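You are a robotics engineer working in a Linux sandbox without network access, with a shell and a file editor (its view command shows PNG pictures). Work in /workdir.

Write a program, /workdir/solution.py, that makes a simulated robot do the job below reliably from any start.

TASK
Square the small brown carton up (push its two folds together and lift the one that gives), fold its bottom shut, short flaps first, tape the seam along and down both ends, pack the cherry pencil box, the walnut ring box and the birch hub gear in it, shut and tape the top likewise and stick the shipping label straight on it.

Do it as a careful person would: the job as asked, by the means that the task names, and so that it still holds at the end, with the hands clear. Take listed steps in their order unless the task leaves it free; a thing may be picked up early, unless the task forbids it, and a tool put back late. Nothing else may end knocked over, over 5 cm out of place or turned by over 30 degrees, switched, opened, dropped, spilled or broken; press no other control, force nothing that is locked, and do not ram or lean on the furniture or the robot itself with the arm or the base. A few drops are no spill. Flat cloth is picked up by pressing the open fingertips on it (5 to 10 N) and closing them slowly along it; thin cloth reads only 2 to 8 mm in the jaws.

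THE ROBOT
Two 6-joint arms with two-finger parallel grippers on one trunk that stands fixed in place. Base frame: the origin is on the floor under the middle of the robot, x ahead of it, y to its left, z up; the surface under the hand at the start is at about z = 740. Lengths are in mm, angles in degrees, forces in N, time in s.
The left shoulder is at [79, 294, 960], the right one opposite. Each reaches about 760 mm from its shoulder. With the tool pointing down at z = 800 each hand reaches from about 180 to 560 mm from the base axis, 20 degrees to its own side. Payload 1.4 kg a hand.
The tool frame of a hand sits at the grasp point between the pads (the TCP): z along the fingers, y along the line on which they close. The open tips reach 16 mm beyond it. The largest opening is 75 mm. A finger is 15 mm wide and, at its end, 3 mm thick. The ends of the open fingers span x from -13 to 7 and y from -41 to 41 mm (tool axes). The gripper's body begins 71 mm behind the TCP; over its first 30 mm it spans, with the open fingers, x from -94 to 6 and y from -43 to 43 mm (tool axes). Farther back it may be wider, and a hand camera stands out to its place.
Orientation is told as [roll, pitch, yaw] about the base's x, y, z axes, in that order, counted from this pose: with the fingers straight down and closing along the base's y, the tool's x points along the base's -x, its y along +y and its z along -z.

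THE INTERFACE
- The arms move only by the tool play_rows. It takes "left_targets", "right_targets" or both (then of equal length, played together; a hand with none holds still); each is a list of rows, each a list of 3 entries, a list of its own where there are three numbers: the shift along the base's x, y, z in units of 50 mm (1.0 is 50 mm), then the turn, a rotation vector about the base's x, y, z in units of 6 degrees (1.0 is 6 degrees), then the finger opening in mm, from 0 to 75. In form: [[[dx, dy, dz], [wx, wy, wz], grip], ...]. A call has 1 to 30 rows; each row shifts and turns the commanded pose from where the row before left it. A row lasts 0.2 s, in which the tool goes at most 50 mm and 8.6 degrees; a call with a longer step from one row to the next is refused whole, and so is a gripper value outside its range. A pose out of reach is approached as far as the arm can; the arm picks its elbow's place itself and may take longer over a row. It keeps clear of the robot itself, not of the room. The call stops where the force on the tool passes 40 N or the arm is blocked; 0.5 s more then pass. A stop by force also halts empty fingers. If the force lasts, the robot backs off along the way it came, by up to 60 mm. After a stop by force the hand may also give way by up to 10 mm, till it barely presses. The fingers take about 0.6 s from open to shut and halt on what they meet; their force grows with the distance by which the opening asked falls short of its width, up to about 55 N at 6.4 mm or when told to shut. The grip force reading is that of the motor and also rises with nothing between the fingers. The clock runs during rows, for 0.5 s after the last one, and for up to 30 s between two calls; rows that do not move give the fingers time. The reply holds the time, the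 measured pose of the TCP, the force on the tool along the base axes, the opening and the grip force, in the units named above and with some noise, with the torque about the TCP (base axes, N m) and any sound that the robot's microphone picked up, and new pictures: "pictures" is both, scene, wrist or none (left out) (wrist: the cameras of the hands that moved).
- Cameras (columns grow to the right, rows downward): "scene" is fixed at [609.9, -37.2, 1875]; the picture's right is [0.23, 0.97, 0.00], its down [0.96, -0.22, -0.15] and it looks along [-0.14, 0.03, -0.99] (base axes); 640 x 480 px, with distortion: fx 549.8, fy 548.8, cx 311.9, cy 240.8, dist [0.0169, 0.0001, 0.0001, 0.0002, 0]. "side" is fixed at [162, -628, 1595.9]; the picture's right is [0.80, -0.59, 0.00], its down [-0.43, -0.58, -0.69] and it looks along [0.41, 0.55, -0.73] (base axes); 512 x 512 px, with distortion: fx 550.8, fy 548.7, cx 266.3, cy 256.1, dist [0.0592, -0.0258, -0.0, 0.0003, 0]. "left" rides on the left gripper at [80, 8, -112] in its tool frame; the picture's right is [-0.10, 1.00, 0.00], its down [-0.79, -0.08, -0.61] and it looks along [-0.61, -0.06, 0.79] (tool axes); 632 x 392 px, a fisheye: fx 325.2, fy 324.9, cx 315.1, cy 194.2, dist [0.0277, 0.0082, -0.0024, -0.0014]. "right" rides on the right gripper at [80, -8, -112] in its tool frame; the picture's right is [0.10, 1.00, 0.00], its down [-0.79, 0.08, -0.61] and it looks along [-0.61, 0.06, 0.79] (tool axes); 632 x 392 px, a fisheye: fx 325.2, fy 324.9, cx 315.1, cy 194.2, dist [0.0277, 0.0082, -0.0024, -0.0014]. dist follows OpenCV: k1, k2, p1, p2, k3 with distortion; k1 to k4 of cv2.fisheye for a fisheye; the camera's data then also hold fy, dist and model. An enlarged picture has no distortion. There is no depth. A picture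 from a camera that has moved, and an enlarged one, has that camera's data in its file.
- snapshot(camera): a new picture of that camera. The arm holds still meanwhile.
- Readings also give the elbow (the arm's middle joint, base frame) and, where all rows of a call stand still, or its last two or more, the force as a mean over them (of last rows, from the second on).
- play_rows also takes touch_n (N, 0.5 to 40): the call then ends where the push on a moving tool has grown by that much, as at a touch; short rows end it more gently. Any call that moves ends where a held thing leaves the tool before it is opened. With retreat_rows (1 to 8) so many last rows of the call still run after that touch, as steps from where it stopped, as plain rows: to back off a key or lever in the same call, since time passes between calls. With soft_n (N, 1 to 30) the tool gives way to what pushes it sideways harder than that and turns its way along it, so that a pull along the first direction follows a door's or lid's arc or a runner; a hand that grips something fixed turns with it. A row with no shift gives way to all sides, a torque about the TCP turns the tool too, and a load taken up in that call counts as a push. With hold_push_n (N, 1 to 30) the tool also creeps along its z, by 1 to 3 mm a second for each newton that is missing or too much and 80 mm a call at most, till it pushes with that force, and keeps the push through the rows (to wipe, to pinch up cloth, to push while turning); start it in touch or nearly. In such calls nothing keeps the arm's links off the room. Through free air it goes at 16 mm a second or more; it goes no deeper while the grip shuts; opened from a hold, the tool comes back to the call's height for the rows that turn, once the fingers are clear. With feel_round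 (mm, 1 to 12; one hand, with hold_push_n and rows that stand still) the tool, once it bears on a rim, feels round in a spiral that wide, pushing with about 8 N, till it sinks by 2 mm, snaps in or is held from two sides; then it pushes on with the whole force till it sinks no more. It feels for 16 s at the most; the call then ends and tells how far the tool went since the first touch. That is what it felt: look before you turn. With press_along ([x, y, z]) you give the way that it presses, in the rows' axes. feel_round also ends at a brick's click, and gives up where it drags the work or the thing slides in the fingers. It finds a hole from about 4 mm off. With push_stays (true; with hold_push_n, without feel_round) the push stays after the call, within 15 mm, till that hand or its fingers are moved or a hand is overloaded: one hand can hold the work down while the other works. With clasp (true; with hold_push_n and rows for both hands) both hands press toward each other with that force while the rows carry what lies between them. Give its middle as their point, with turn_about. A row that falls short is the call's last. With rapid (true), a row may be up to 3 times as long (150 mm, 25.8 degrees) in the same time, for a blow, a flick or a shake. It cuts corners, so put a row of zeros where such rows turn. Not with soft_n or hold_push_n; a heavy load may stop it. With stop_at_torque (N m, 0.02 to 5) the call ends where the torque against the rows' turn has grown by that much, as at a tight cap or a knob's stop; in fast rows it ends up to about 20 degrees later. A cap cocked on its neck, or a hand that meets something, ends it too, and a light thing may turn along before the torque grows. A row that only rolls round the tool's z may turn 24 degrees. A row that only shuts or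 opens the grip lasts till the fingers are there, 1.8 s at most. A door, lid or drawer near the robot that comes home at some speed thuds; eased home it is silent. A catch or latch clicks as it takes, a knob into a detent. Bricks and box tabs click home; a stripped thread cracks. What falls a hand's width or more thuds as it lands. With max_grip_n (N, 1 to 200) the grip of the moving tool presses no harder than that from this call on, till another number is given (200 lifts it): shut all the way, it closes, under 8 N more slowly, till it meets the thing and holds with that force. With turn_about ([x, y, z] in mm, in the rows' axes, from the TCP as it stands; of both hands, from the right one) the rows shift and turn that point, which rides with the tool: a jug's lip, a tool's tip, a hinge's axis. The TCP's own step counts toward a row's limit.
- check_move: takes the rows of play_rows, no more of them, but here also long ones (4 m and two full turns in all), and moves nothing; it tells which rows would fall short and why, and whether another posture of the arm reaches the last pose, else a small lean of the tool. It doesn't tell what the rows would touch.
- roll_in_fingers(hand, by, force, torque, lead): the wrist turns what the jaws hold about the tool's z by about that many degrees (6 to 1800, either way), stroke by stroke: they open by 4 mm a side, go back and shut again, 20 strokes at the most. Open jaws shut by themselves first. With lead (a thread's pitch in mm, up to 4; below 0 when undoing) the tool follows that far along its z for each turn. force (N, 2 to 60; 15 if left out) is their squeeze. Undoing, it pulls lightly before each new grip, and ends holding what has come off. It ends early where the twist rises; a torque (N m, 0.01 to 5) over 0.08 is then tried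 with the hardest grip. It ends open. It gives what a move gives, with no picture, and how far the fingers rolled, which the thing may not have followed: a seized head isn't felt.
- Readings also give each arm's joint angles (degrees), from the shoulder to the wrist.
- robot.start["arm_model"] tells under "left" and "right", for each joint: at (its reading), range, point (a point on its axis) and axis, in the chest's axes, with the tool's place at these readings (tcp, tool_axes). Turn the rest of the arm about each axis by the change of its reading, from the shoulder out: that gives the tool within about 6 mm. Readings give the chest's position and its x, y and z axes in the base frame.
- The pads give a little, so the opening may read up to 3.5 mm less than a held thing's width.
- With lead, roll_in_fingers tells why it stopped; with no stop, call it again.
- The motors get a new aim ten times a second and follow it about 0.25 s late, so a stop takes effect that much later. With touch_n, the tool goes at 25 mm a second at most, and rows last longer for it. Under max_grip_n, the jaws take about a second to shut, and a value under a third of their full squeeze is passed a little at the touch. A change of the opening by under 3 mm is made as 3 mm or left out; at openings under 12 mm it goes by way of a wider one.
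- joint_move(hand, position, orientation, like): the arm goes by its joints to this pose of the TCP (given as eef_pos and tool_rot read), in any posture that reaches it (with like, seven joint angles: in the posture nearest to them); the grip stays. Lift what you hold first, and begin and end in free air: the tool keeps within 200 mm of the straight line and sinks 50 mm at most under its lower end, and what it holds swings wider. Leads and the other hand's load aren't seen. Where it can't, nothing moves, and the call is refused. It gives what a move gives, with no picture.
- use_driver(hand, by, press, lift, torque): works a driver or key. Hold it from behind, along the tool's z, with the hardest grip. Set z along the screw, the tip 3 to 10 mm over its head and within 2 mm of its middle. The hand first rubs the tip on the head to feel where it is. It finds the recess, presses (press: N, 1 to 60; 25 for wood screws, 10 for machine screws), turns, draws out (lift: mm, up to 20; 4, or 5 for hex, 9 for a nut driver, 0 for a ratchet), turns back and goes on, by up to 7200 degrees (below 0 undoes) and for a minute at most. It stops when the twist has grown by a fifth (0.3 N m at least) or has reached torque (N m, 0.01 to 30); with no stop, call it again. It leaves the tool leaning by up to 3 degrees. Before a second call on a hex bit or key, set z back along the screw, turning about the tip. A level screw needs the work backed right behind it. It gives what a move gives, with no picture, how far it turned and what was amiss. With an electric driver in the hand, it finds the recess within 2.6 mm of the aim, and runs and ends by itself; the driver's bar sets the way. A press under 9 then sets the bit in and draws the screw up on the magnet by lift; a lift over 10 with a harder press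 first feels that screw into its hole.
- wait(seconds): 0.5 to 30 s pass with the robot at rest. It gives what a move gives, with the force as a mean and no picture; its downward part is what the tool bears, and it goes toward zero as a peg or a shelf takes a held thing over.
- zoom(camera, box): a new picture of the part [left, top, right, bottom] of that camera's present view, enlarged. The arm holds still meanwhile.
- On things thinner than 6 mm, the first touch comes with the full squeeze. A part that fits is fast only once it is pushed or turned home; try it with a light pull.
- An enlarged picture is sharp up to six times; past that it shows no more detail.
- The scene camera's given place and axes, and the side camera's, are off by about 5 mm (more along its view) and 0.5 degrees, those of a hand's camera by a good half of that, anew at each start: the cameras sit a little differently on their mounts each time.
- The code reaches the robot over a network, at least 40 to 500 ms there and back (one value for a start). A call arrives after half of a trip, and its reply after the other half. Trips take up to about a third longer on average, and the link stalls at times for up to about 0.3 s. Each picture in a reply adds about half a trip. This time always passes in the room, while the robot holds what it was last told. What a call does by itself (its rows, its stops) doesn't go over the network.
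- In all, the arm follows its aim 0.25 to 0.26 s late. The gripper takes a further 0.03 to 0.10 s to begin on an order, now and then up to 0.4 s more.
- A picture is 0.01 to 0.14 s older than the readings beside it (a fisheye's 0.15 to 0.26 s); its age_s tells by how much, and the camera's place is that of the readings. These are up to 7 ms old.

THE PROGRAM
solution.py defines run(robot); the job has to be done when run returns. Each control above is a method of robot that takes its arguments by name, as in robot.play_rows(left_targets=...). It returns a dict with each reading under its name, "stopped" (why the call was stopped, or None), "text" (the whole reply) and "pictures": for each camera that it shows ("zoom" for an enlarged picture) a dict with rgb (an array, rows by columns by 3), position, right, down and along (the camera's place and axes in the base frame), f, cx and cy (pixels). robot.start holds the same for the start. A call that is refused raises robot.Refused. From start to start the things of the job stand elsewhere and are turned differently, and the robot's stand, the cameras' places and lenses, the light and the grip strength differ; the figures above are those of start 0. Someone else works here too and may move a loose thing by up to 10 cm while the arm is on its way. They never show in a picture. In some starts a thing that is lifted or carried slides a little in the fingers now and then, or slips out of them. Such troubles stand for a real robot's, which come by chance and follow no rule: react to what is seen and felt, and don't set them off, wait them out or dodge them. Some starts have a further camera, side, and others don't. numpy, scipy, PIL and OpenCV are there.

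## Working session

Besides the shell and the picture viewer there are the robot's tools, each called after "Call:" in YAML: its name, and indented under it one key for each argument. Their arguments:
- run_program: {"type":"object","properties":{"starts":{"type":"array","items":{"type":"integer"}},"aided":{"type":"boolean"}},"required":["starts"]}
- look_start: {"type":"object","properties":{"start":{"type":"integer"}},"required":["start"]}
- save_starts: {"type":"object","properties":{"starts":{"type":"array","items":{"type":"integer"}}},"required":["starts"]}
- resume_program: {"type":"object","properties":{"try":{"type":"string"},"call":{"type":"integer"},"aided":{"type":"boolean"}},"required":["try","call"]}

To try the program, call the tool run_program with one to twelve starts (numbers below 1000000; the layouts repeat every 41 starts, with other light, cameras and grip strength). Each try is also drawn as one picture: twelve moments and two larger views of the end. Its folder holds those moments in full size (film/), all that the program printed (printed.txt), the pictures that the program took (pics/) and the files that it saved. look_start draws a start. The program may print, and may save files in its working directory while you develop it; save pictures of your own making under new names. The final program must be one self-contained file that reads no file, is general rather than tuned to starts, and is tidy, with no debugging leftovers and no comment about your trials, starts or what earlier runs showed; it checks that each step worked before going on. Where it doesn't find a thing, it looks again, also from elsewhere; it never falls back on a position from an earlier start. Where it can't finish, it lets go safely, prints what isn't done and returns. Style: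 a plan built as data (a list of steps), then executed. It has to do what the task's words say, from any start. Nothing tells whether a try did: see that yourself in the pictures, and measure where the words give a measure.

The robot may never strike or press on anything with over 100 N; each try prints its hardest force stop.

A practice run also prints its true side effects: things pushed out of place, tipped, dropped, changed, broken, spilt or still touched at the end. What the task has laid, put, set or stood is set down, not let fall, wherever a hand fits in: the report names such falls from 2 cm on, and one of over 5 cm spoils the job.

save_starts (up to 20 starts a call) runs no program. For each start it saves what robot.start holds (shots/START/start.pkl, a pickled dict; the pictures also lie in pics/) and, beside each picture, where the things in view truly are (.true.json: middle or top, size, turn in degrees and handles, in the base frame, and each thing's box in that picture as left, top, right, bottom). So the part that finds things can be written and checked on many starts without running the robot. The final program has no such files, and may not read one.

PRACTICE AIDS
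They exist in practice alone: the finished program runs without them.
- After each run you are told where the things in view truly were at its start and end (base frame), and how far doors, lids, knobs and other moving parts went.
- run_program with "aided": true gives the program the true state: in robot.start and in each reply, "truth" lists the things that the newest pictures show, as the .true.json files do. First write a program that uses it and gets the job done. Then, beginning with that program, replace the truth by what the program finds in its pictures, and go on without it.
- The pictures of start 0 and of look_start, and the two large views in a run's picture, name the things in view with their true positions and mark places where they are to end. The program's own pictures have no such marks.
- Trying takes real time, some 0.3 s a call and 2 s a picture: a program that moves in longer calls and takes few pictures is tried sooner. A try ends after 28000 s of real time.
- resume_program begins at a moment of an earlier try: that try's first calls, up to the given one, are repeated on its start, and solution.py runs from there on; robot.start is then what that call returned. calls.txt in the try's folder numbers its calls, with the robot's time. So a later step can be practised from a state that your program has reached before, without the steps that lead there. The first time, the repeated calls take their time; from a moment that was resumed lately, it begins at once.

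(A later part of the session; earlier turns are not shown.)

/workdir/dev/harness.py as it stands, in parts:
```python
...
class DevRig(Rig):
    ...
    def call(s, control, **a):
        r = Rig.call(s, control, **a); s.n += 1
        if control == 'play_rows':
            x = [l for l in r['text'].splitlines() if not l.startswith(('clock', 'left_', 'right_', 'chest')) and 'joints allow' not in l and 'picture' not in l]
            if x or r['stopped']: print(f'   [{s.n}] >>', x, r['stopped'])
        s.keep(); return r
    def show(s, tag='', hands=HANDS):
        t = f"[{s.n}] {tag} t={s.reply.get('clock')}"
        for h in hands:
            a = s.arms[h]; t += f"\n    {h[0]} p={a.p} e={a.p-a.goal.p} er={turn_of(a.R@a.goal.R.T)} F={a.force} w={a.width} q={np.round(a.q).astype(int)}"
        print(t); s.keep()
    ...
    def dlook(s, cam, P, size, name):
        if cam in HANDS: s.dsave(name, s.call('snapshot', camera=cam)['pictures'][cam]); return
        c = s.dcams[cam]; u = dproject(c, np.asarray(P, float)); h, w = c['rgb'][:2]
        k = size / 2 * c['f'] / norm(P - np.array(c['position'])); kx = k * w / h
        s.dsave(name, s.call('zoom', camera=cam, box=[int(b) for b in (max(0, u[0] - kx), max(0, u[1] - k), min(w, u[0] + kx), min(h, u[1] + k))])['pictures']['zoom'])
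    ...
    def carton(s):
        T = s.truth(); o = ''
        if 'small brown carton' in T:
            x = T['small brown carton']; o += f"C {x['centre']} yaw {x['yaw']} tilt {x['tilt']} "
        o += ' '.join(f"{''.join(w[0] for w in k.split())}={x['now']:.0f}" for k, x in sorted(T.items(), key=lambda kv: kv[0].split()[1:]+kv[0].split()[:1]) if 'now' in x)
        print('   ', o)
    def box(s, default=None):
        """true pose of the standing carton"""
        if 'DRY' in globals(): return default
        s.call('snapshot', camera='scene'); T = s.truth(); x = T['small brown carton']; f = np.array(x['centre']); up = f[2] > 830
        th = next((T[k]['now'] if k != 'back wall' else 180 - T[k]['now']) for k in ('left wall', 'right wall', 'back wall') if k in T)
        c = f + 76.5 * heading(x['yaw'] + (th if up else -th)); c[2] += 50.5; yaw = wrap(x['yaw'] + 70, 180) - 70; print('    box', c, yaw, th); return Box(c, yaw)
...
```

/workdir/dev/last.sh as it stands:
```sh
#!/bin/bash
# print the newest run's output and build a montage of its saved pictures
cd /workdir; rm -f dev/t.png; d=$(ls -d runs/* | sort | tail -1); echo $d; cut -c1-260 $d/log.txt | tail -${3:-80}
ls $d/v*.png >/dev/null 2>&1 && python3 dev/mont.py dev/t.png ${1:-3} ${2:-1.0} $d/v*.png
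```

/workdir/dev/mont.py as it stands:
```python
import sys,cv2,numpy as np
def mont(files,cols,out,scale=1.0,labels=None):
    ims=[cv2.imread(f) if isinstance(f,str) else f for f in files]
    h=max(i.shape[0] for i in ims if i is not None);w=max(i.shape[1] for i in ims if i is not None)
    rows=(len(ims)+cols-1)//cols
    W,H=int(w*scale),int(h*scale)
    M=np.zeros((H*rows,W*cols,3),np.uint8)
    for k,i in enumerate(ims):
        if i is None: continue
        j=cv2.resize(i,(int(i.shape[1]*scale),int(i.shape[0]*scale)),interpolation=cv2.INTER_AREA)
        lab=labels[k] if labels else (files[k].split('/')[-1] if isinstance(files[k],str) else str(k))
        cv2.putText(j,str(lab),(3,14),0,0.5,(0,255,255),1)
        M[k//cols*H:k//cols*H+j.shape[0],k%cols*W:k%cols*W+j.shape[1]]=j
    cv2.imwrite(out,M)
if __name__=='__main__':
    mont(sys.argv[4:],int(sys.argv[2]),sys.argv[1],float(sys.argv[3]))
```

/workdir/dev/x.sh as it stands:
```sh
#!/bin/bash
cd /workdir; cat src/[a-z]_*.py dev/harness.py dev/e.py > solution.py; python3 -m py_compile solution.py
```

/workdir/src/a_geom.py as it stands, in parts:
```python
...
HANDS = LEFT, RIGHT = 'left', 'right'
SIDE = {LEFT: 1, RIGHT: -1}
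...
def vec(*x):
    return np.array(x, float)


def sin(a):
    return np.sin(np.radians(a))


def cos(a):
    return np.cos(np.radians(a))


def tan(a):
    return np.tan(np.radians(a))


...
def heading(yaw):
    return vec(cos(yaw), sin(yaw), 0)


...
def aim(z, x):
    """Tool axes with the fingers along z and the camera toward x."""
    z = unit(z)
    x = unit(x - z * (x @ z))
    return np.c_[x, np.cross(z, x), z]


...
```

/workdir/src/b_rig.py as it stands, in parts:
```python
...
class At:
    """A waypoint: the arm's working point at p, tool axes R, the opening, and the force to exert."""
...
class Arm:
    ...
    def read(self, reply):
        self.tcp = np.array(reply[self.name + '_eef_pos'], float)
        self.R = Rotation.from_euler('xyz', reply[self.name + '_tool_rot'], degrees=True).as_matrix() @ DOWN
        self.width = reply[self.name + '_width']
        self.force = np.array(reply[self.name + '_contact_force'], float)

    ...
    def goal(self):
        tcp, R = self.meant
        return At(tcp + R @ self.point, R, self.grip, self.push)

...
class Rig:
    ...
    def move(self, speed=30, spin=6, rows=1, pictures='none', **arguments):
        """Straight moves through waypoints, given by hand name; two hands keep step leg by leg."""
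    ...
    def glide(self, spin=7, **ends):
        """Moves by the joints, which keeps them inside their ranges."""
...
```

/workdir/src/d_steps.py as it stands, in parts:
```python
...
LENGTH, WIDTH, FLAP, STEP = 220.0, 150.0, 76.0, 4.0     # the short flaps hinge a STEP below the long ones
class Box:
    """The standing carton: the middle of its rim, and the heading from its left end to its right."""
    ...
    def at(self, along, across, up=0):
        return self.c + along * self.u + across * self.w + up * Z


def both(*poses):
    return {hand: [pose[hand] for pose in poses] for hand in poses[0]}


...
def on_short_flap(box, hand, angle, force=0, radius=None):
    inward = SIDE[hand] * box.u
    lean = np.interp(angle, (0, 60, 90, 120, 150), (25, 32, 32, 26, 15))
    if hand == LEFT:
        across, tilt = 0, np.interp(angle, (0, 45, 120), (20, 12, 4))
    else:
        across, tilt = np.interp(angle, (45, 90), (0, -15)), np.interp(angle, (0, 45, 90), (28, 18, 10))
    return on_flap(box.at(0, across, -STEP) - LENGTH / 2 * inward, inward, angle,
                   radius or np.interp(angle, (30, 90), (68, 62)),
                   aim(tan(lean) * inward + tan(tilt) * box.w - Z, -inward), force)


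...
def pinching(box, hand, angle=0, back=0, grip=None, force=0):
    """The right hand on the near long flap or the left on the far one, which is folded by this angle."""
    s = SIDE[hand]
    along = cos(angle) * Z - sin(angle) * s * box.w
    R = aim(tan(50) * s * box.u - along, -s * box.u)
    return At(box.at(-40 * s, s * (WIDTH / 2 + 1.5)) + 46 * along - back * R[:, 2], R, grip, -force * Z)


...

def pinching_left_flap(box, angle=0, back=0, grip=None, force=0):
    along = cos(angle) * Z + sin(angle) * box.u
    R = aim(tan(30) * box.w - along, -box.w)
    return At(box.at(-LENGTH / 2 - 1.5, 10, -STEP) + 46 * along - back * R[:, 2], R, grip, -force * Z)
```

```bash
cd /workdir; python3 - <<'EOF'
s=open('src/d_steps.py').read()
s=s[:s.index('def pinching_left_flap')]+'''def pinching_short_flap(box, hand, angle=0, back=0, grip=None, force=0):
    inward = SIDE[hand] * box.u
    along = cos(angle) * Z + sin(angle) * inward
    R = aim(tan(33) * box.w - along, -box.w)
    return At(box.at(0, 12, -STEP) - (LENGTH / 2 + 1.5) * inward + 46 * along - back * R[:, 2], R, grip, -force * Z)
'''
open('src/d_steps.py','w').write(s)
EOF
cat > dev/e.py <<'EOF'
def exp(robot):
    b = DevRig(robot,('029_start22',42)); L,R_=b.left,b.right
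    def see(n): b.dlook('scene',vec(420,10,913),480,n); b.carton()
    def st(n): 
        b.show(n)
        if 'DRY' not in globals(): b.call('snapshot',camera='scene'); b.carton()
    B=Box(vec(412,0,917),-106); P=pinching_short_flap
    b.move(**{h:At(b.arms[h].goal.p-SIDE[h]*vec(35,90)[int(h==RIGHT)]*heading(-70)+170*Z) for h in HANDS})
    b.glide(left=P(B,LEFT,0,55,50)); b.move(15,left=P(B,LEFT)); b.move(rows=4,left=At(grip=0))
    b.move(8,4,left=[P(B,LEFT,a,force=2) for a in (10,25,40,54)]); b.show('bent'); see('bent')
    b.move(8,6,left=[P(B,LEFT,a,force=1) for a in (40,27,12)])
    B2=Box(vec(420,15,917),-72)
    b.move(15,4,left=P(B2,LEFT,12)); b.move(rows=3,left=At(grip=30)); b.move(left=P(B2,LEFT,12,50)); b.glide(left=on_short_flap(B2,LEFT,-30,0,110))
    B=b.box(B2); b.carton()
    b.glide(right=P(B,RIGHT,0,55,50)); b.move(15,right=P(B,RIGHT)); b.move(rows=4,right=At(grip=0))
    b.move(8,4,right=[P(B,RIGHT,a,force=2) for a in (10,25,40,54)]); b.show('bent'); see('bent')
    b.move(8,6,right=[P(B,RIGHT,a,force=1) for a in (40,27)]);  b.move(rows=3,right=At(grip=30)); b.move(right=P(B,RIGHT,27,50)); b.glide(right=on_short_flap(B,RIGHT,-10,0,110))
    B=b.box(B); b.mem['B']=B; b.carton()
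    sh=lambda a,f=0,r=None:{LEFT:on_short_flap(B,LEFT,a,f,r),RIGHT:on_short_flap(B,RIGHT,min(a,92),f,r)}
    b.move(15,**both(sh(-5,0,75),sh(12))); 
    b.move(8,**both(*[sh(a,f) for a,f in ((25,.5),(38,2.5),(50,4.2),(65,4.2),(80,4),(92,4))])); st('92')
    b.move(8,**both(*[sh(a,f) for a,f in ((110,4),(130,4),(148,4))])); 
    b.move(10,**both(*[sh(a,f) for a,f in ((130,3),(110,2.5),(92,2.5))])); b.move(15,left=[on_short_flap(B,LEFT,60),on_short_flap(B,LEFT,25,0,130)]); see('rel')
    B=b.box(B); b.mem['B']=B
    b.glide(left=pinching(B,LEFT,0,65,50)); b.move(15,left=pinching(B,LEFT)); b.move(rows=4,left=At(grip=0)); b.show('pinch')
    b.move(8,4,left=[pinching(B,LEFT,a,force=4) for a in (10,20,30)]); b.show('30'); see('30')
    b.move(8,4,left=[pinching(B,LEFT,a,force=4) for a in (45,60,70)]); b.show('70'); see('70')
EOF
dev/x.sh; python3 dev/dry.py  | grep -E "lee=(-|1?[0-9]\()|arms=(-|[12]?[0-9]$)"
```

```text
line 13: l n=2 lee=11(J4) trunk=141 table=234 dq=6 | arms=270
line 13: l n=10 lee=13(J4) trunk=127 table=258 dq=11 | arms=280
line 16: r n=15 lee=28(J5) trunk=141 table=195 dq=4 | arms=18
line 17: r n=6 lee=31(J4) trunk=147 table=199 dq=4 | arms=29
line 21: l n=15 lee=44(J4) trunk=131 table=176 dq=1 | r n=15 lee=36(J6) trunk=138 table=176 dq=1 | arms=29
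line 22: l n=9 lee=44(J4) trunk=138 table=125 dq=1 | r n=9 lee=37(J4) trunk=145 table=176 dq=0 | arms=25
line 23: l n=7 lee=46(J4) trunk=137 table=132 dq=2 | r n=7 lee=37(J4) trunk=145 table=176 dq=0 | arms=25
```

```bash
cd /workdir; sed -i 's/b.glide(left=on_short_flap(B2,LEFT,-30,0,110))/b.glide(left=on_short_flap(B2,LEFT,-45,0,130))/' dev/e.py; sed -i 's/(25, 32, 32, 26, 15)/(25, 35, 35, 28, 15)/' src/d_steps.py; dev/x.sh; python3 dev/dry.py  | grep -E "lee=(-|1?[0-9]\()|arms=(-|[12]?[0-9]$)"
```

```text
line 13: l n=2 lee=11(J4) trunk=141 table=234 dq=6 | arms=270
line 13: l n=10 lee=13(J4) trunk=126 table=257 dq=11 | arms=284
```

Call:
resume_program:
  try: "029_start22"
  call: 42
  aided: true

```text
start 22: the program ran to its end; ended at 112 s after 22 calls; force stops 0; side effects: order carton right bottom is still touched; picture: runs/039_start22/film.png
truly, at the start (base frame, mm): small brown carton middle [445.0, 52.0, 742.0], turned -90.0 degrees; cherry pencil box middle [417.0, 385.0, 757.0], turned -13.0 degrees; small brown carton inside top [400.0, 52.0, 818.0], turned -90.0 degrees; walnut ring box middle [461.0, 268.0, 760.0], turned 17.0 degrees; birch hub gear middle [591.0, 228.0, 754.0], turned -50.0 degrees; shipping label middle [590.0, -333.0, 815.0], turned -90.0 degrees; small brown carton back bottom flap middle [356.0, -98.0, 751.0], turned to 0.0 degrees (shut 90.0, open 0.0); small brown carton right bottom flap middle [360.0, -133.0, 744.0], turned to -0.0 degrees (shut 90.0, open 0.0); small brown carton front bottom flap middle [356.0, 52.0, 742.0], turned to 0.0 degrees (shut 90.0, open 0.0); small brown carton back wall middle [445.0, -98.0, 751.0], turned to 178.0 degrees (shut 90.0, open 0.0); small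 brown carton left bottom flap middle [360.0, 87.0, 748.0], turned to 0.0 degrees (shut 90.0, open 0.0); small brown carton right wall middle [445.0, -133.0, 744.0], turned to 2.0 degrees (shut 90.0, open 0.0); small brown carton left wall middle [445.0, 87.0, 748.0], turned to 2.0 degrees (shut 90.0, open 0.0); small brown carton back top flap middle [534.0, -98.0, 751.0], turned to 0.0 degrees (shut 90.0, open 0.0); small brown carton right top flap middle [530.0, -133.0, 744.0], turned to -0.0 degrees (shut 90.0, open 0.0); small brown carton front top flap middle [534.0, 52.0, 742.0], turned to 0.0 degrees (shut 90.0, open 0.0)
truly, at the end (base frame, mm): small brown carton middle [421.0, -170.0, 878.0], turned 24.0 degrees; cherry pencil box middle [417.0, 385.0, 757.0], turned -13.0 degrees; small brown carton inside top [386.0, -105.0, 927.0], turned 24.0 degrees; walnut ring box middle [461.0, 268.0, 760.0], turned 17.0 degrees; birch hub gear middle [591.0, 228.0, 754.0], turned -50.0 degrees; shipping label middle [590.0, -333.0, 815.0], turned -90.0 degrees; small brown carton right bottom flap middle [478.0, -66.0, 977.0], turned to 20.7 degrees (shut 90.0, open 0.0); small brown carton front bottom flap middle [413.0, -179.0, 966.0], turned to 0.2 degrees (shut 90.0, open 0.0); small brown carton back bottom flap middle [362.0, -29.0, 978.0], turned to -7.9 degrees (shut 90.0, open 0.0); small brown carton right wall middle [498.0, -53.0, 897.0], turned to 84.5 degrees (shut 90.0, open 0.0); small brown carton back wall middle [371.0, -25.0, 890.0], turned to 95.5 degrees (shut 90.0, open 0.0); small brown carton left bottom flap middle [301.0, -146.0, 954.0], turned to 21.7 degrees (shut 90.0, open 0.0); small brown carton right top flap middle [504.0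, -44.0, 813.0], turned to 1.3 degrees (shut 90.0, open 0.0); small brown carton left wall middle [294.0, -141.0, 870.0], turned to 84.5 degrees (shut 90.0, open 0.0); small brown carton front top flap middle [428.0, -159.0, 790.0], turned to 1.5 degrees (shut 90.0, open 0.0); small brown carton back top flap middle [379.0, -16.0, 801.0], turned to 0.6 degrees (shut 90.0, open 0.0)
truly, parts that move: small brown carton back bottom flap turns from 90 (shut) to 0 (open) degrees: 0 at the start, -7.9 to 0 on the way, -7.9 at the end; small brown carton right bottom flap turns from 90 (shut) to 0 (open) degrees: -0 at the start, -2.2 to 52.2 on the way, 20.7 at the end; small brown carton front bottom flap turns from 90 (shut) to 0 (open) degrees: 0 at the start, 0 to 0.2 on the way, 0.2 at the end; small brown carton back wall turns from 90 (shut) to 0 (open) degrees: 178 at the start, 86.8 to 178 on the way, 95.5 at the end; small brown carton left bottom flap turns from 90 (shut) to 0 (open) degrees: 0 at the start, -0.8 to 53 on the way, 21.7 at the end; small brown carton right wall turns from 90 (shut) to 0 (open) degrees: 2 at the start, 2 to 93.2 on the way, 84.5 at the end; small brown carton left wall turns from 90 (shut) to 0 (open) degrees: 2 at the start, 2 to 93.2 on the way, 84.5 at the end; small brown carton back top flap turns from 90 (shut) to 0 (open) degrees: 0 at the start, 0 to 2.6 on the way, 0.6 at the end
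```

```bash
cd /workdir; dev/last.sh 3 0.6
```

```text
runs/039_start22
[47] bent t=79.0
    l p=[445.9  65.6 942.4] e=[ 1.9 -2.5  2.3] er=[-1.6 -0.7  0.2] F=[-3.2  5.7  1.5] w=2.5 q=[ 51  41  73  60 150  14]
    r p=[ 514.8 -232.1 1011.9] e=[ 1.2 -1.5 -0.5] er=[ 0.  -0.  -0.1] F=[-5.2  0.4 -2.4] w=0.0 q=[ -1  21  76  53  61 -19]
    C [350.0, 30.0, 868.0] yaw -107.0 tilt 91 bbf=-8 fbf=0 lbf=53 rbf=0 btf=3 ftf=0 ltf=-1 bw=92 lw=88 rw=88
    box [424.8  45.2 916.5] -69.0 84.3
    C [351.0, 25.0, 866.0] yaw -69.0 tilt 90 bbf=-8 fbf=0 lbf=22 rbf=0 ftf=1 ltf=-1 bw=96 lw=84 rw=84
[58] bent t=101.8
    l p=[ 356.   213.1 1001.1] e=[ 0.5 -0.4  2.9] er=[-0.2 -0.6  0.2] F=[ 2.1 -1.7  0.7] w=0.0 q=[ 18 -16 115  51  82 -56]
    r p=[459.5 -15.4 947.8] e=[-3.1  4.5  8.3] er=[0.1 0.6 1.3] F=[-4.5 -5.5  2.9] w=2.8 q=[ 53  49  59  61 150   8]
    C [347.0, 20.0, 867.0] yaw -65.0 tilt 90 bbf=-8 fbf=0 lbf=22 rbf=52 btf=1 ftf=0 rtf=1 bw=93 lw=87 rw=87
    box [398.  -97.  928.5] -157.0 84.5
    C [421.0, -170.0, 878.0] yaw 23.0 tilt 86 bbf=-8 fbf=0 lbf=22 rbf=21 btf=1 ftf=2 rtf=1 bw=96 lw=84 rw=84
Traceback (most recent call last):
  File "solution.py", line 456, in run
    try: exp(robot)
         ~~~^^^^^^^
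  File "solution.py", line 477, in exp
    b.move(15,**both(sh(-5,0,75),sh(12)));
    ~~~~~~^^^^^^^^^^^^^^^^^^^^^^^^^^^^^^^
  File "solution.py", line 277, in move
    return self.play(paths, pictures, **arguments)
           ~~~~~~~~~^^^^^^^^^^^^^^^^^^^^^^^^^^^^^^
  File "solution.py", line 283, in play
    raise Fault(f'the {hand} arm cannot reach there')
<run_path>.Fault: the left arm cannot reach there
```

View /workdir/dev/t.png

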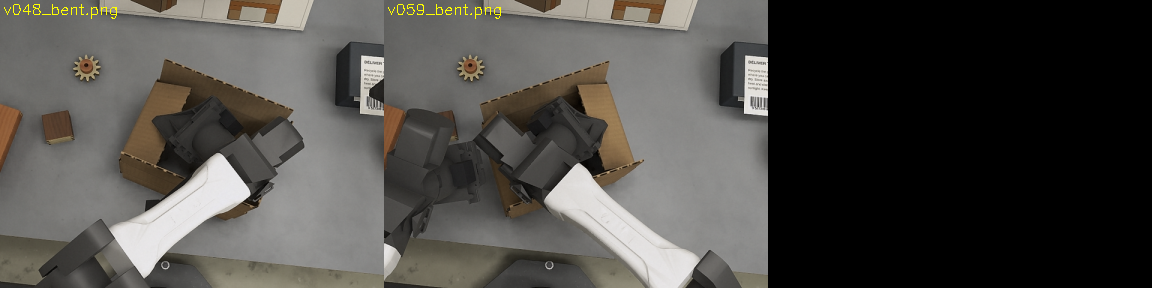

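```bash
cd /workdir; ls src dev; wc -l src/* dev/*.py
```

```text
dev:
L.py
dry.py
e.py
harness.py
kin.py
last.sh
lay.py
lib0.py
lib1.py
m0.png
m1.png
mk.sh
mont.py
q.py
rect.py
s1.py
s2.py
s3.py
s4.py
s5.py
t.png
x.sh

src:
a_geom.py
b_rig.py
d_steps.py
  173 src/a_geom.py
  154 src/b_rig.py
   64 src/d_steps.py
  186 dev/L.py
   18 dev/dry.py
   27 dev/e.py
   66 dev/harness.py
   32 dev/kin.py
   13 dev/lay.py
  103 dev/lib0.py
  186 dev/lib1.py
   16 dev/mont.py
   44 dev/q.py
   21 dev/rect.py
   26 dev/s1.py
   17 dev/s2.py
    9 dev/s3.py
   38 dev/s4.py
   11 dev/s5.py
 1204 total
```

```bash
cd /workdir; cat src/a_geom.py src/b_rig.py src/d_steps.py
```

```text
import time

import cv2
import numpy as np
from scipy import ndimage, optimize
from scipy.spatial.transform import Rotation

# ----------------------------------------------------------------------------- geometry

HANDS = LEFT, RIGHT = 'left', 'right'
SIDE = {LEFT: 1, RIGHT: -1}
X, Y, Z = np.eye(3)
DOWN = np.diag([-1.0, 1.0, -1.0])
TABLE = 740.0


def vec(*x):
    return np.array(x, float)


def sin(a):
    return np.sin(np.radians(a))


def cos(a):
    return np.cos(np.radians(a))


def tan(a):
    return np.tan(np.radians(a))


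def atan2(y, x):
    return np.degrees(np.arctan2(y, x))


def wrap(a, period=360):
    return (a + period / 2) % period - period / 2


def norm(v):
    return np.linalg.norm(v, axis=-1)


def unit(v):
    return np.asarray(v, float) / norm(v)[..., None]


def turn(v):
    """Rotation matrix of a rotation vector in degrees."""
    return Rotation.from_rotvec(v, degrees=True).as_matrix()


def turn_of(R):
    return Rotation.from_matrix(R).as_rotvec(degrees=True)


def heading(yaw):
    return vec(cos(yaw), sin(yaw), 0)


def yaw_of(v):
    return atan2(v[1], v[0])


def aim(z, x):
    """Tool axes with the fingers along z and the camera toward x."""
    z = unit(z)
    x = unit(x - z * (x @ z))
    return np.c_[x, np.cross(z, x), z]


def tool(yaw, lean=0, roll=0):
    """Fingers down, leant toward the heading yaw, then rolled about themselves."""
    return turn(yaw * Z) @ turn(-lean * Y) @ DOWN @ turn(roll * Z)


# ----------------------------------------------------------------------------- the arms

TIP = vec(-3, 0, 16)
UPPER, FORE, FORE_BEND, WRIST, HAND, OFFSET = 264.0, 252.24, 13.76, 74.0, 166.3, 44.0
LIMITS = np.array([[-148, 173], [-88, 118], [20, 175], [-88, 88], [2, 178], [-118, 118]])


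def inverse(hand, p, R):
    """Joint angles for TCP poses (any leading shape); the elbow reads straight where out of reach."""
    s = SIDE[hand]
    x, z = R[..., 0], R[..., 2]
    w = p - HAND * z - OFFSET * x - vec(60, 300 * s, 960)
    az = atan2(w[..., 1], w[..., 0])
    pitch = atan2(-z[..., 2], z[..., 0] * cos(az) + z[..., 1] * sin(az))
    out = np.hypot(w[..., 0], w[..., 1]) - 20 - WRIST * cos(pitch)
    up = w[..., 2] + WRIST * sin(pitch)
    c = (out ** 2 + up ** 2 - UPPER ** 2 - FORE ** 2) / (2 * UPPER * FORE)
    bend = np.degrees(np.arccos(np.clip(c, -1, 1)))
    q2 = atan2(out, up) - atan2(FORE * sin(bend), UPPER + FORE * cos(bend))
    q3 = bend + FORE_BEND - 50 * np.maximum(c - 1, 0)
    q5 = 90 + s * np.degrees(np.arcsin(np.clip(z[..., 1] * cos(az) - z[..., 0] * sin(az), -1, 1)))
    n = np.stack([sin(pitch) * cos(az), sin(pitch) * sin(az), cos(pitch)], -1)
    q6 = -s * atan2((x * np.cross(n, z)).sum(-1), -(x * n).sum(-1))
    return np.stack([-s * az, q2, q3, wrap(pitch - q2 - q3 + 90), q5, q6], -1)


def forward(hand, q):
    """TCP, tool axes, and a point on each joint's axis with that axis."""
    s = SIDE[hand]
    q = np.asarray(q, float)[..., None]
    q1, q2, q3, q4, q5, q6 = (q[..., k, :] for k in range(6))
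    out = cos(q1) * X - s * sin(q1) * Y
    side = np.cross(Z, out)
    pitch = q2 + q3 + q4 - 90
    link, n = cos(pitch) * out - sin(pitch) * Z, sin(pitch) * out + cos(pitch) * Z
    base = vec(60, 300 * s, 960) + 0 * out
    shoulder = base + 20 * out
    elbow = shoulder + UPPER * (sin(q2) * out + cos(q2) * Z)
    wrist = elbow + FORE * (sin(q2 + q3 - FORE_BEND) * out + cos(q2 + q3 - FORE_BEND) * Z)
    centre = wrist + WRIST * link
    z = sin(q5) * link - s * cos(q5) * side
    x = -cos(q6) * n - s * sin(q6) * np.cross(n, z)
    return (centre + HAND * z + OFFSET * x, np.stack([x, np.cross(z, x), z], -1),
            np.stack([base, shoulder, elbow, wrist, centre, centre], -2),
            np.stack([-s * Z + 0 * out, side, side, side, s * n, -s * z], -2))


def leeway(q):
    """Degrees left to the nearest joint limit."""
    return np.minimum(q - LIMITS[:, 0], LIMITS[:, 1] - q).min(-1)


def hand_balls(hand, opening):
    """Balls (x, y, z, radius) in tool axes that cover the gripper and its camera."""
    finger = [(-3, 2, 10, 6), (-8, 4, -8, 11), (-12, 7, -32, 17), (-38, 7, -45, 14),
              (-12, 9, -58, 18), (-44, 9, -60, 16), (-74, 9, -62, 13)]
    balls = [(x, s * (y + opening / 2), z, r) for x, y, z, r in finger for s in (-1, 1)]
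    balls += [(x, y, -86, 17) for x in (-79, -44, -9) for y in (-28, 0, 28)]
    balls += [(-44, 0, -118, 31), (-44, 0, -145, 33), (-44, 0, -170, 42)]
    balls += [(x, 8 * SIDE[hand], -120, r) for x, r in ((10, 8), (35, 8), (58, 8), (86, 19))]
    return np.array(balls, float)


def placed(balls, p, R):
    centres = p[..., None, :] + balls[:, :3] @ np.swapaxes(R, -1, -2)
    return np.concatenate([centres, np.broadcast_to(balls[:, 3:], centres.shape[:-1] + (1,))], -1)


def arm_balls(hand, q, opening=0):
    """Balls in the base frame that cover the hand, the wrist and the forearm."""
    p, R, P, _ = forward(hand, q)
    links = [(P[..., 3, :], 48), ((P[..., 3, :] + P[..., 4, :]) / 2, 48)]
    links += [(P[..., 2, :] * (1 - t) + P[..., 3, :] * t, 34) for t in (0, .25, .5, .75)]
    links = np.stack([np.concatenate([c, np.full(c.shape[:-1] + (1,), r)], -1) for c, r in links], -2)
    return np.concatenate([placed(hand_balls(hand, opening), p, R), links], -2)


def gap_to_box(balls, low, high, origin=np.zeros(3), axes=np.eye(3)):
    p = (balls[..., :3] - origin) @ axes
    d = np.maximum(np.asarray(low) - p, p - np.asarray(high))
    return (norm(np.maximum(d, 0)) + np.minimum(d.max(-1), 0) - balls[..., 3]).min(-1)


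def gap_between(a, b):
    d = norm(a[..., :, None, :3] - b[..., None, :, :3]) - a[..., :, None, 3] - b[..., None, :, 3]
    return d.min((-1, -2))


def gap_to_trunk(balls):
    gap = gap_to_box(balls, (-80, -440, 790), (163, 440, 850))
    for x, y, r in ((-45, 0, 30), (60, 300, 60), (60, -300, 60)):
        top = np.inf if y == 0 else 1000
        d = np.hypot(np.hypot(balls[..., 0] - x, balls[..., 1] - y), np.maximum(balls[..., 2] - top, 0))
        gap = np.minimum(gap, (d - r - balls[..., 3]).min(-1))
    return gap

# ----------------------------------------------------------------------------- motion

STICTION = vec(0.37, 1.5, 0.95, 1.1, 0.95, 0.7)     # degrees by which a joint trails its command
SAG = vec(0, 0, -0.4, 0, 0, 0)
STIFFNESS = vec(80, 80, 80, 10, 10, 10)             # N m per radian


class Fault(Exception):
    """A step did not work out."""


class At:
    """A waypoint: the arm's working point at p, tool axes R, the opening, and the force to exert."""

    def __init__(self, p=None, R=None, grip=None, push=None):
        self.p, self.R, self.grip, self.push = p, R, grip, push

    def after(self, last):
        return At(*(old if new is None else new for new, old in
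                    zip((self.p, self.R, self.grip, self.push), (last.p, last.R, last.grip, last.push))))

    def toward(self, end, t):
        return At(self.p + t * (end.p - self.p), turn(t * turn_of(end.R @ self.R.T)) @ self.R,
                  end.grip, self.push + t * (end.push - self.push))


class Arm:
    """One arm: what it reads, where it is meant to be, and the command that gets its soft joints there."""

    def __init__(self, name, reply):
        self.name, self.point, self.load = name, TIP, None
        self.read(reply)
        self.grip = min(75.0, self.width)
        self.resync()

    def read(self, reply):
        self.tcp = np.array(reply[self.name + '_eef_pos'], float)
        self.R = Rotation.from_euler('xyz', reply[self.name + '_tool_rot'], degrees=True).as_matrix() @ DOWN
        self.width = reply[self.name + '_width']
        self.force = np.array(reply[self.name + '_contact_force'], float)

    def resync(self):
        self.sent = self.meant = self.tcp, self.R
        self.q, self.lag, self.push = inverse(self.name, self.tcp, self.R), np.zeros(6), np.zeros(3)

    @property
    def p(self):
        return self.tcp + self.R @ self.point

    @property
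    def goal(self):
        tcp, R = self.meant
        return At(tcp + R @ self.point, R, self.grip, self.push)

    def joints(self, at):
        return inverse(self.name, at.p - at.R @ self.point, at.R)

    def balls(self):
        return arm_balls(self.name, self.q, self.grip)

    def command(self, at):
        """The pose to command so that the arm arrives at this waypoint and exerts its push."""
        q = self.joints(at)
        self.lag = np.clip(self.lag + 8 * (q - self.q), -STICTION, STICTION)
        tcp, _, origins, axes = forward(self.name, q)
        loads = [(at.push, at.p)] + ([(self.load[0] * Z, tcp + at.R @ self.load[1])] if self.load else [])
        torque = sum(np.cross(axes, p - origins) @ f for f, p in loads) / 1000
        self.q, self.meant, self.grip, self.push = q, (tcp, at.R), at.grip, at.push
        aim_q = q + self.lag + SAG + np.degrees(torque / STIFFNESS)
        return forward(self.name, np.clip(aim_q, LIMITS[:, 0], LIMITS[:, 1]))[:2]


class Rig:
    """Both arms and the cameras."""

    def __init__(self, robot):
        self.robot, self.reply = robot, robot.start
        self.arms = {hand: Arm(hand, robot.start) for hand in HANDS}
        self.left, self.right = self.arms[LEFT], self.arms[RIGHT]

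    def call(self, control, **arguments):
        try:
            self.reply = getattr(self.robot, control)(**arguments)
        except self.robot.Refused as refusal:
            raise Fault(f'{control} was refused: {refusal}')
        for arm in self.arms.values():
            if arm.name + '_eef_pos' in self.reply:
                arm.read(self.reply)
        return self.reply

    def move(self, speed=30, spin=6, rows=1, pictures='none', **arguments):
        """Straight moves through waypoints, given by hand name; two hands keep step leg by leg."""
        legs = {hand: arguments.pop(hand) for hand in HANDS if hand in arguments}
        legs = {hand: leg if isinstance(leg, list) else [leg] for hand, leg in legs.items()}
        last = {hand: self.arms[hand].goal for hand in legs}
        paths = {hand: [] for hand in legs}
        for k in range(max(map(len, legs.values()))):
            ends = {hand: (leg[k] if k < len(leg) else At()).after(last[hand]) for hand, leg in legs.items()}
            n = int(np.ceil(max(max(rows, norm(ends[hand].p - last[hand].p) / speed,
                                    norm(turn_of(ends[hand].R @ last[hand].R.T)) / spin) for hand in legs)))
            for hand in legs:
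                paths[hand] += [last[hand].toward(ends[hand], (i + 1) / n) for i in range(n)]
            last = ends
        return self.play(paths, pictures, **arguments)

    def play(self, paths, pictures='none', **arguments):
        """Plays one waypoint a row. A stop by force is a fault unless a touch was asked for."""
        for hand, path in paths.items():
            if min(leeway(self.arms[hand].joints(at)) for at in path) < -3:
                raise Fault(f'the {hand} arm cannot reach there')
        targets = {hand: [] for hand in paths}
        for hand in paths:
            self.arms[hand].q = inverse(hand, self.arms[hand].tcp, self.arms[hand].R)
        for points in zip(*paths.values()):
            steps = {}
            for hand, at in zip(paths, points):
                arm = self.arms[hand]
                (p0, R0), arm.sent = arm.sent, arm.command(at)
                steps[hand] = arm.sent[0] - p0, turn_of(arm.sent[1] @ R0.T)
            n = int(max(max(norm(shift) / 49, norm(w) / 8.5) for shift, w in steps.values())) + 1
            for hand, (shift, w) in steps.items():
                targets[hand] += [[(shift / 50 / n).tolist(), (w / 6 / n).tolist(), float(self.arms[hand].grip)]] * n
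        count = len(next(iter(targets.values())))
        for k in range(0, count, 30):
            reply = self.call('play_rows', pictures=pictures if k + 30 >= count else 'none', **arguments,
                              **{hand + '_targets': rows[k:k + 30] for hand, rows in targets.items()})
            if reply['stopped'] or 'out of reach' in reply['text']:
                for hand in paths:
                    self.arms[hand].resync()
                if 'touch_n' not in arguments:
                    raise Fault(f"the move was cut short: {reply['stopped'] or 'out of reach'}")
                break
        return reply

    def glide(self, spin=7, **ends):
        """Moves by the joints, which keeps them inside their ranges."""
        legs = {hand: [self.arms[hand].q] for hand in ends}
        for hand, points in ends.items():
            legs[hand] += [self.arms[hand].joints(at) for at in (points if isinstance(points, list) else [points])]
        paths = {}
        for hand, qs in legs.items():
            arm, last = self.arms[hand], ends[hand][-1] if isinstance(ends[hand], list) else ends[hand]
            grip = arm.grip if last.grip is None else last.grip
            paths[hand] = [At(p + R @ arm.point, R, grip, np.zeros(3))
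                           for p, R in zip(*forward(hand, joint_path(qs, spin))[:2])]
        n = max(map(len, paths.values()))
        return self.play({hand: path + path[-1:] * (n - len(path)) for hand, path in paths.items()})


def joint_path(corners, step):
    rates = vec(1.6, 1.3, 1.0, 0.9, 0.9, 0.6)
    return np.vstack([np.linspace(a, b, int(np.abs((b - a) * rates).max() / step) + 2)[1:]
                      for a, b in zip(corners, corners[1:])])


# ----------------------------------------------------------------------------- the carton

LENGTH, WIDTH, FLAP, STEP = 220.0, 150.0, 76.0, 4.0     # the short flaps hinge a STEP below the long ones


class Box:
    """The standing carton: the middle of its rim, and the heading from its left end to its right."""

    def __init__(self, c, yaw):
        self.c, self.yaw = np.asarray(c, float), yaw
        self.u, self.w = heading(yaw), heading(yaw + 90)

    def at(self, along, across, up=0):
        return self.c + along * self.u + across * self.w + up * Z


def both(*poses):
    return {hand: [pose[hand] for pose in poses] for hand in poses[0]}


def on_flap(hinge, inward, angle, radius, R, force, grip=0):
    """The fingertips on the outside of a flap that is folded by this angle."""
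    along, outside = sin(angle) * inward + cos(angle) * Z, sin(angle) * Z - cos(angle) * inward
    thick = 2 + np.abs(outside @ R) @ vec(7.5, 3, 0)
    return At(hinge + radius * along + thick * outside, R, grip, -force * outside)


def on_short_flap(box, hand, angle, force=0, radius=None):
    inward = SIDE[hand] * box.u
    lean = np.interp(angle, (0, 60, 90, 120, 150), (25, 35, 35, 28, 15))
    if hand == LEFT:
        across, tilt = 0, np.interp(angle, (0, 45, 120), (20, 12, 4))
    else:
        across, tilt = np.interp(angle, (45, 90), (0, -15)), np.interp(angle, (0, 45, 90), (28, 18, 10))
    return on_flap(box.at(0, across, -STEP) - LENGTH / 2 * inward, inward, angle,
                   radius or np.interp(angle, (30, 90), (68, 62)),
                   aim(tan(lean) * inward + tan(tilt) * box.w - Z, -inward), force)


def on_near_flap(box, angle, force=0, radius=68):
    R = aim(tan(np.interp(angle, (0, 90), (25, 35))) * box.w - tan(35) * box.u - Z, -box.w)
    return on_flap(box.at(35, -WIDTH / 2 - 2), box.w, angle, radius, R, force)


def pinching(box, hand, angle=0, back=0, grip=None, force=0):
    """The right hand on the near long flap or the left on the far one, which is folded by this angle."""
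    s = SIDE[hand]
    along = cos(angle) * Z - sin(angle) * s * box.w
    R = aim(tan(50) * s * box.u - along, -s * box.u)
    return At(box.at(-40 * s, s * (WIDTH / 2 + 1.5)) + 46 * along - back * R[:, 2], R, grip, -force * Z)


def braced(hand, path):
    """The path of one hand, while the other, which holds the carton, pushes back."""
    other = LEFT if hand == RIGHT else RIGHT
    return {hand: path, other: [At(push=at.push * vec(-1, -1, 0)) for at in path]}


def pinching_short_flap(box, hand, angle=0, back=0, grip=None, force=0):
    inward = SIDE[hand] * box.u
    along = cos(angle) * Z + sin(angle) * inward
    R = aim(tan(33) * box.w - along, -box.w)
    return At(box.at(0, 12, -STEP) - (LENGTH / 2 + 1.5) * inward + 46 * along - back * R[:, 2], R, grip, -force * Z)
```

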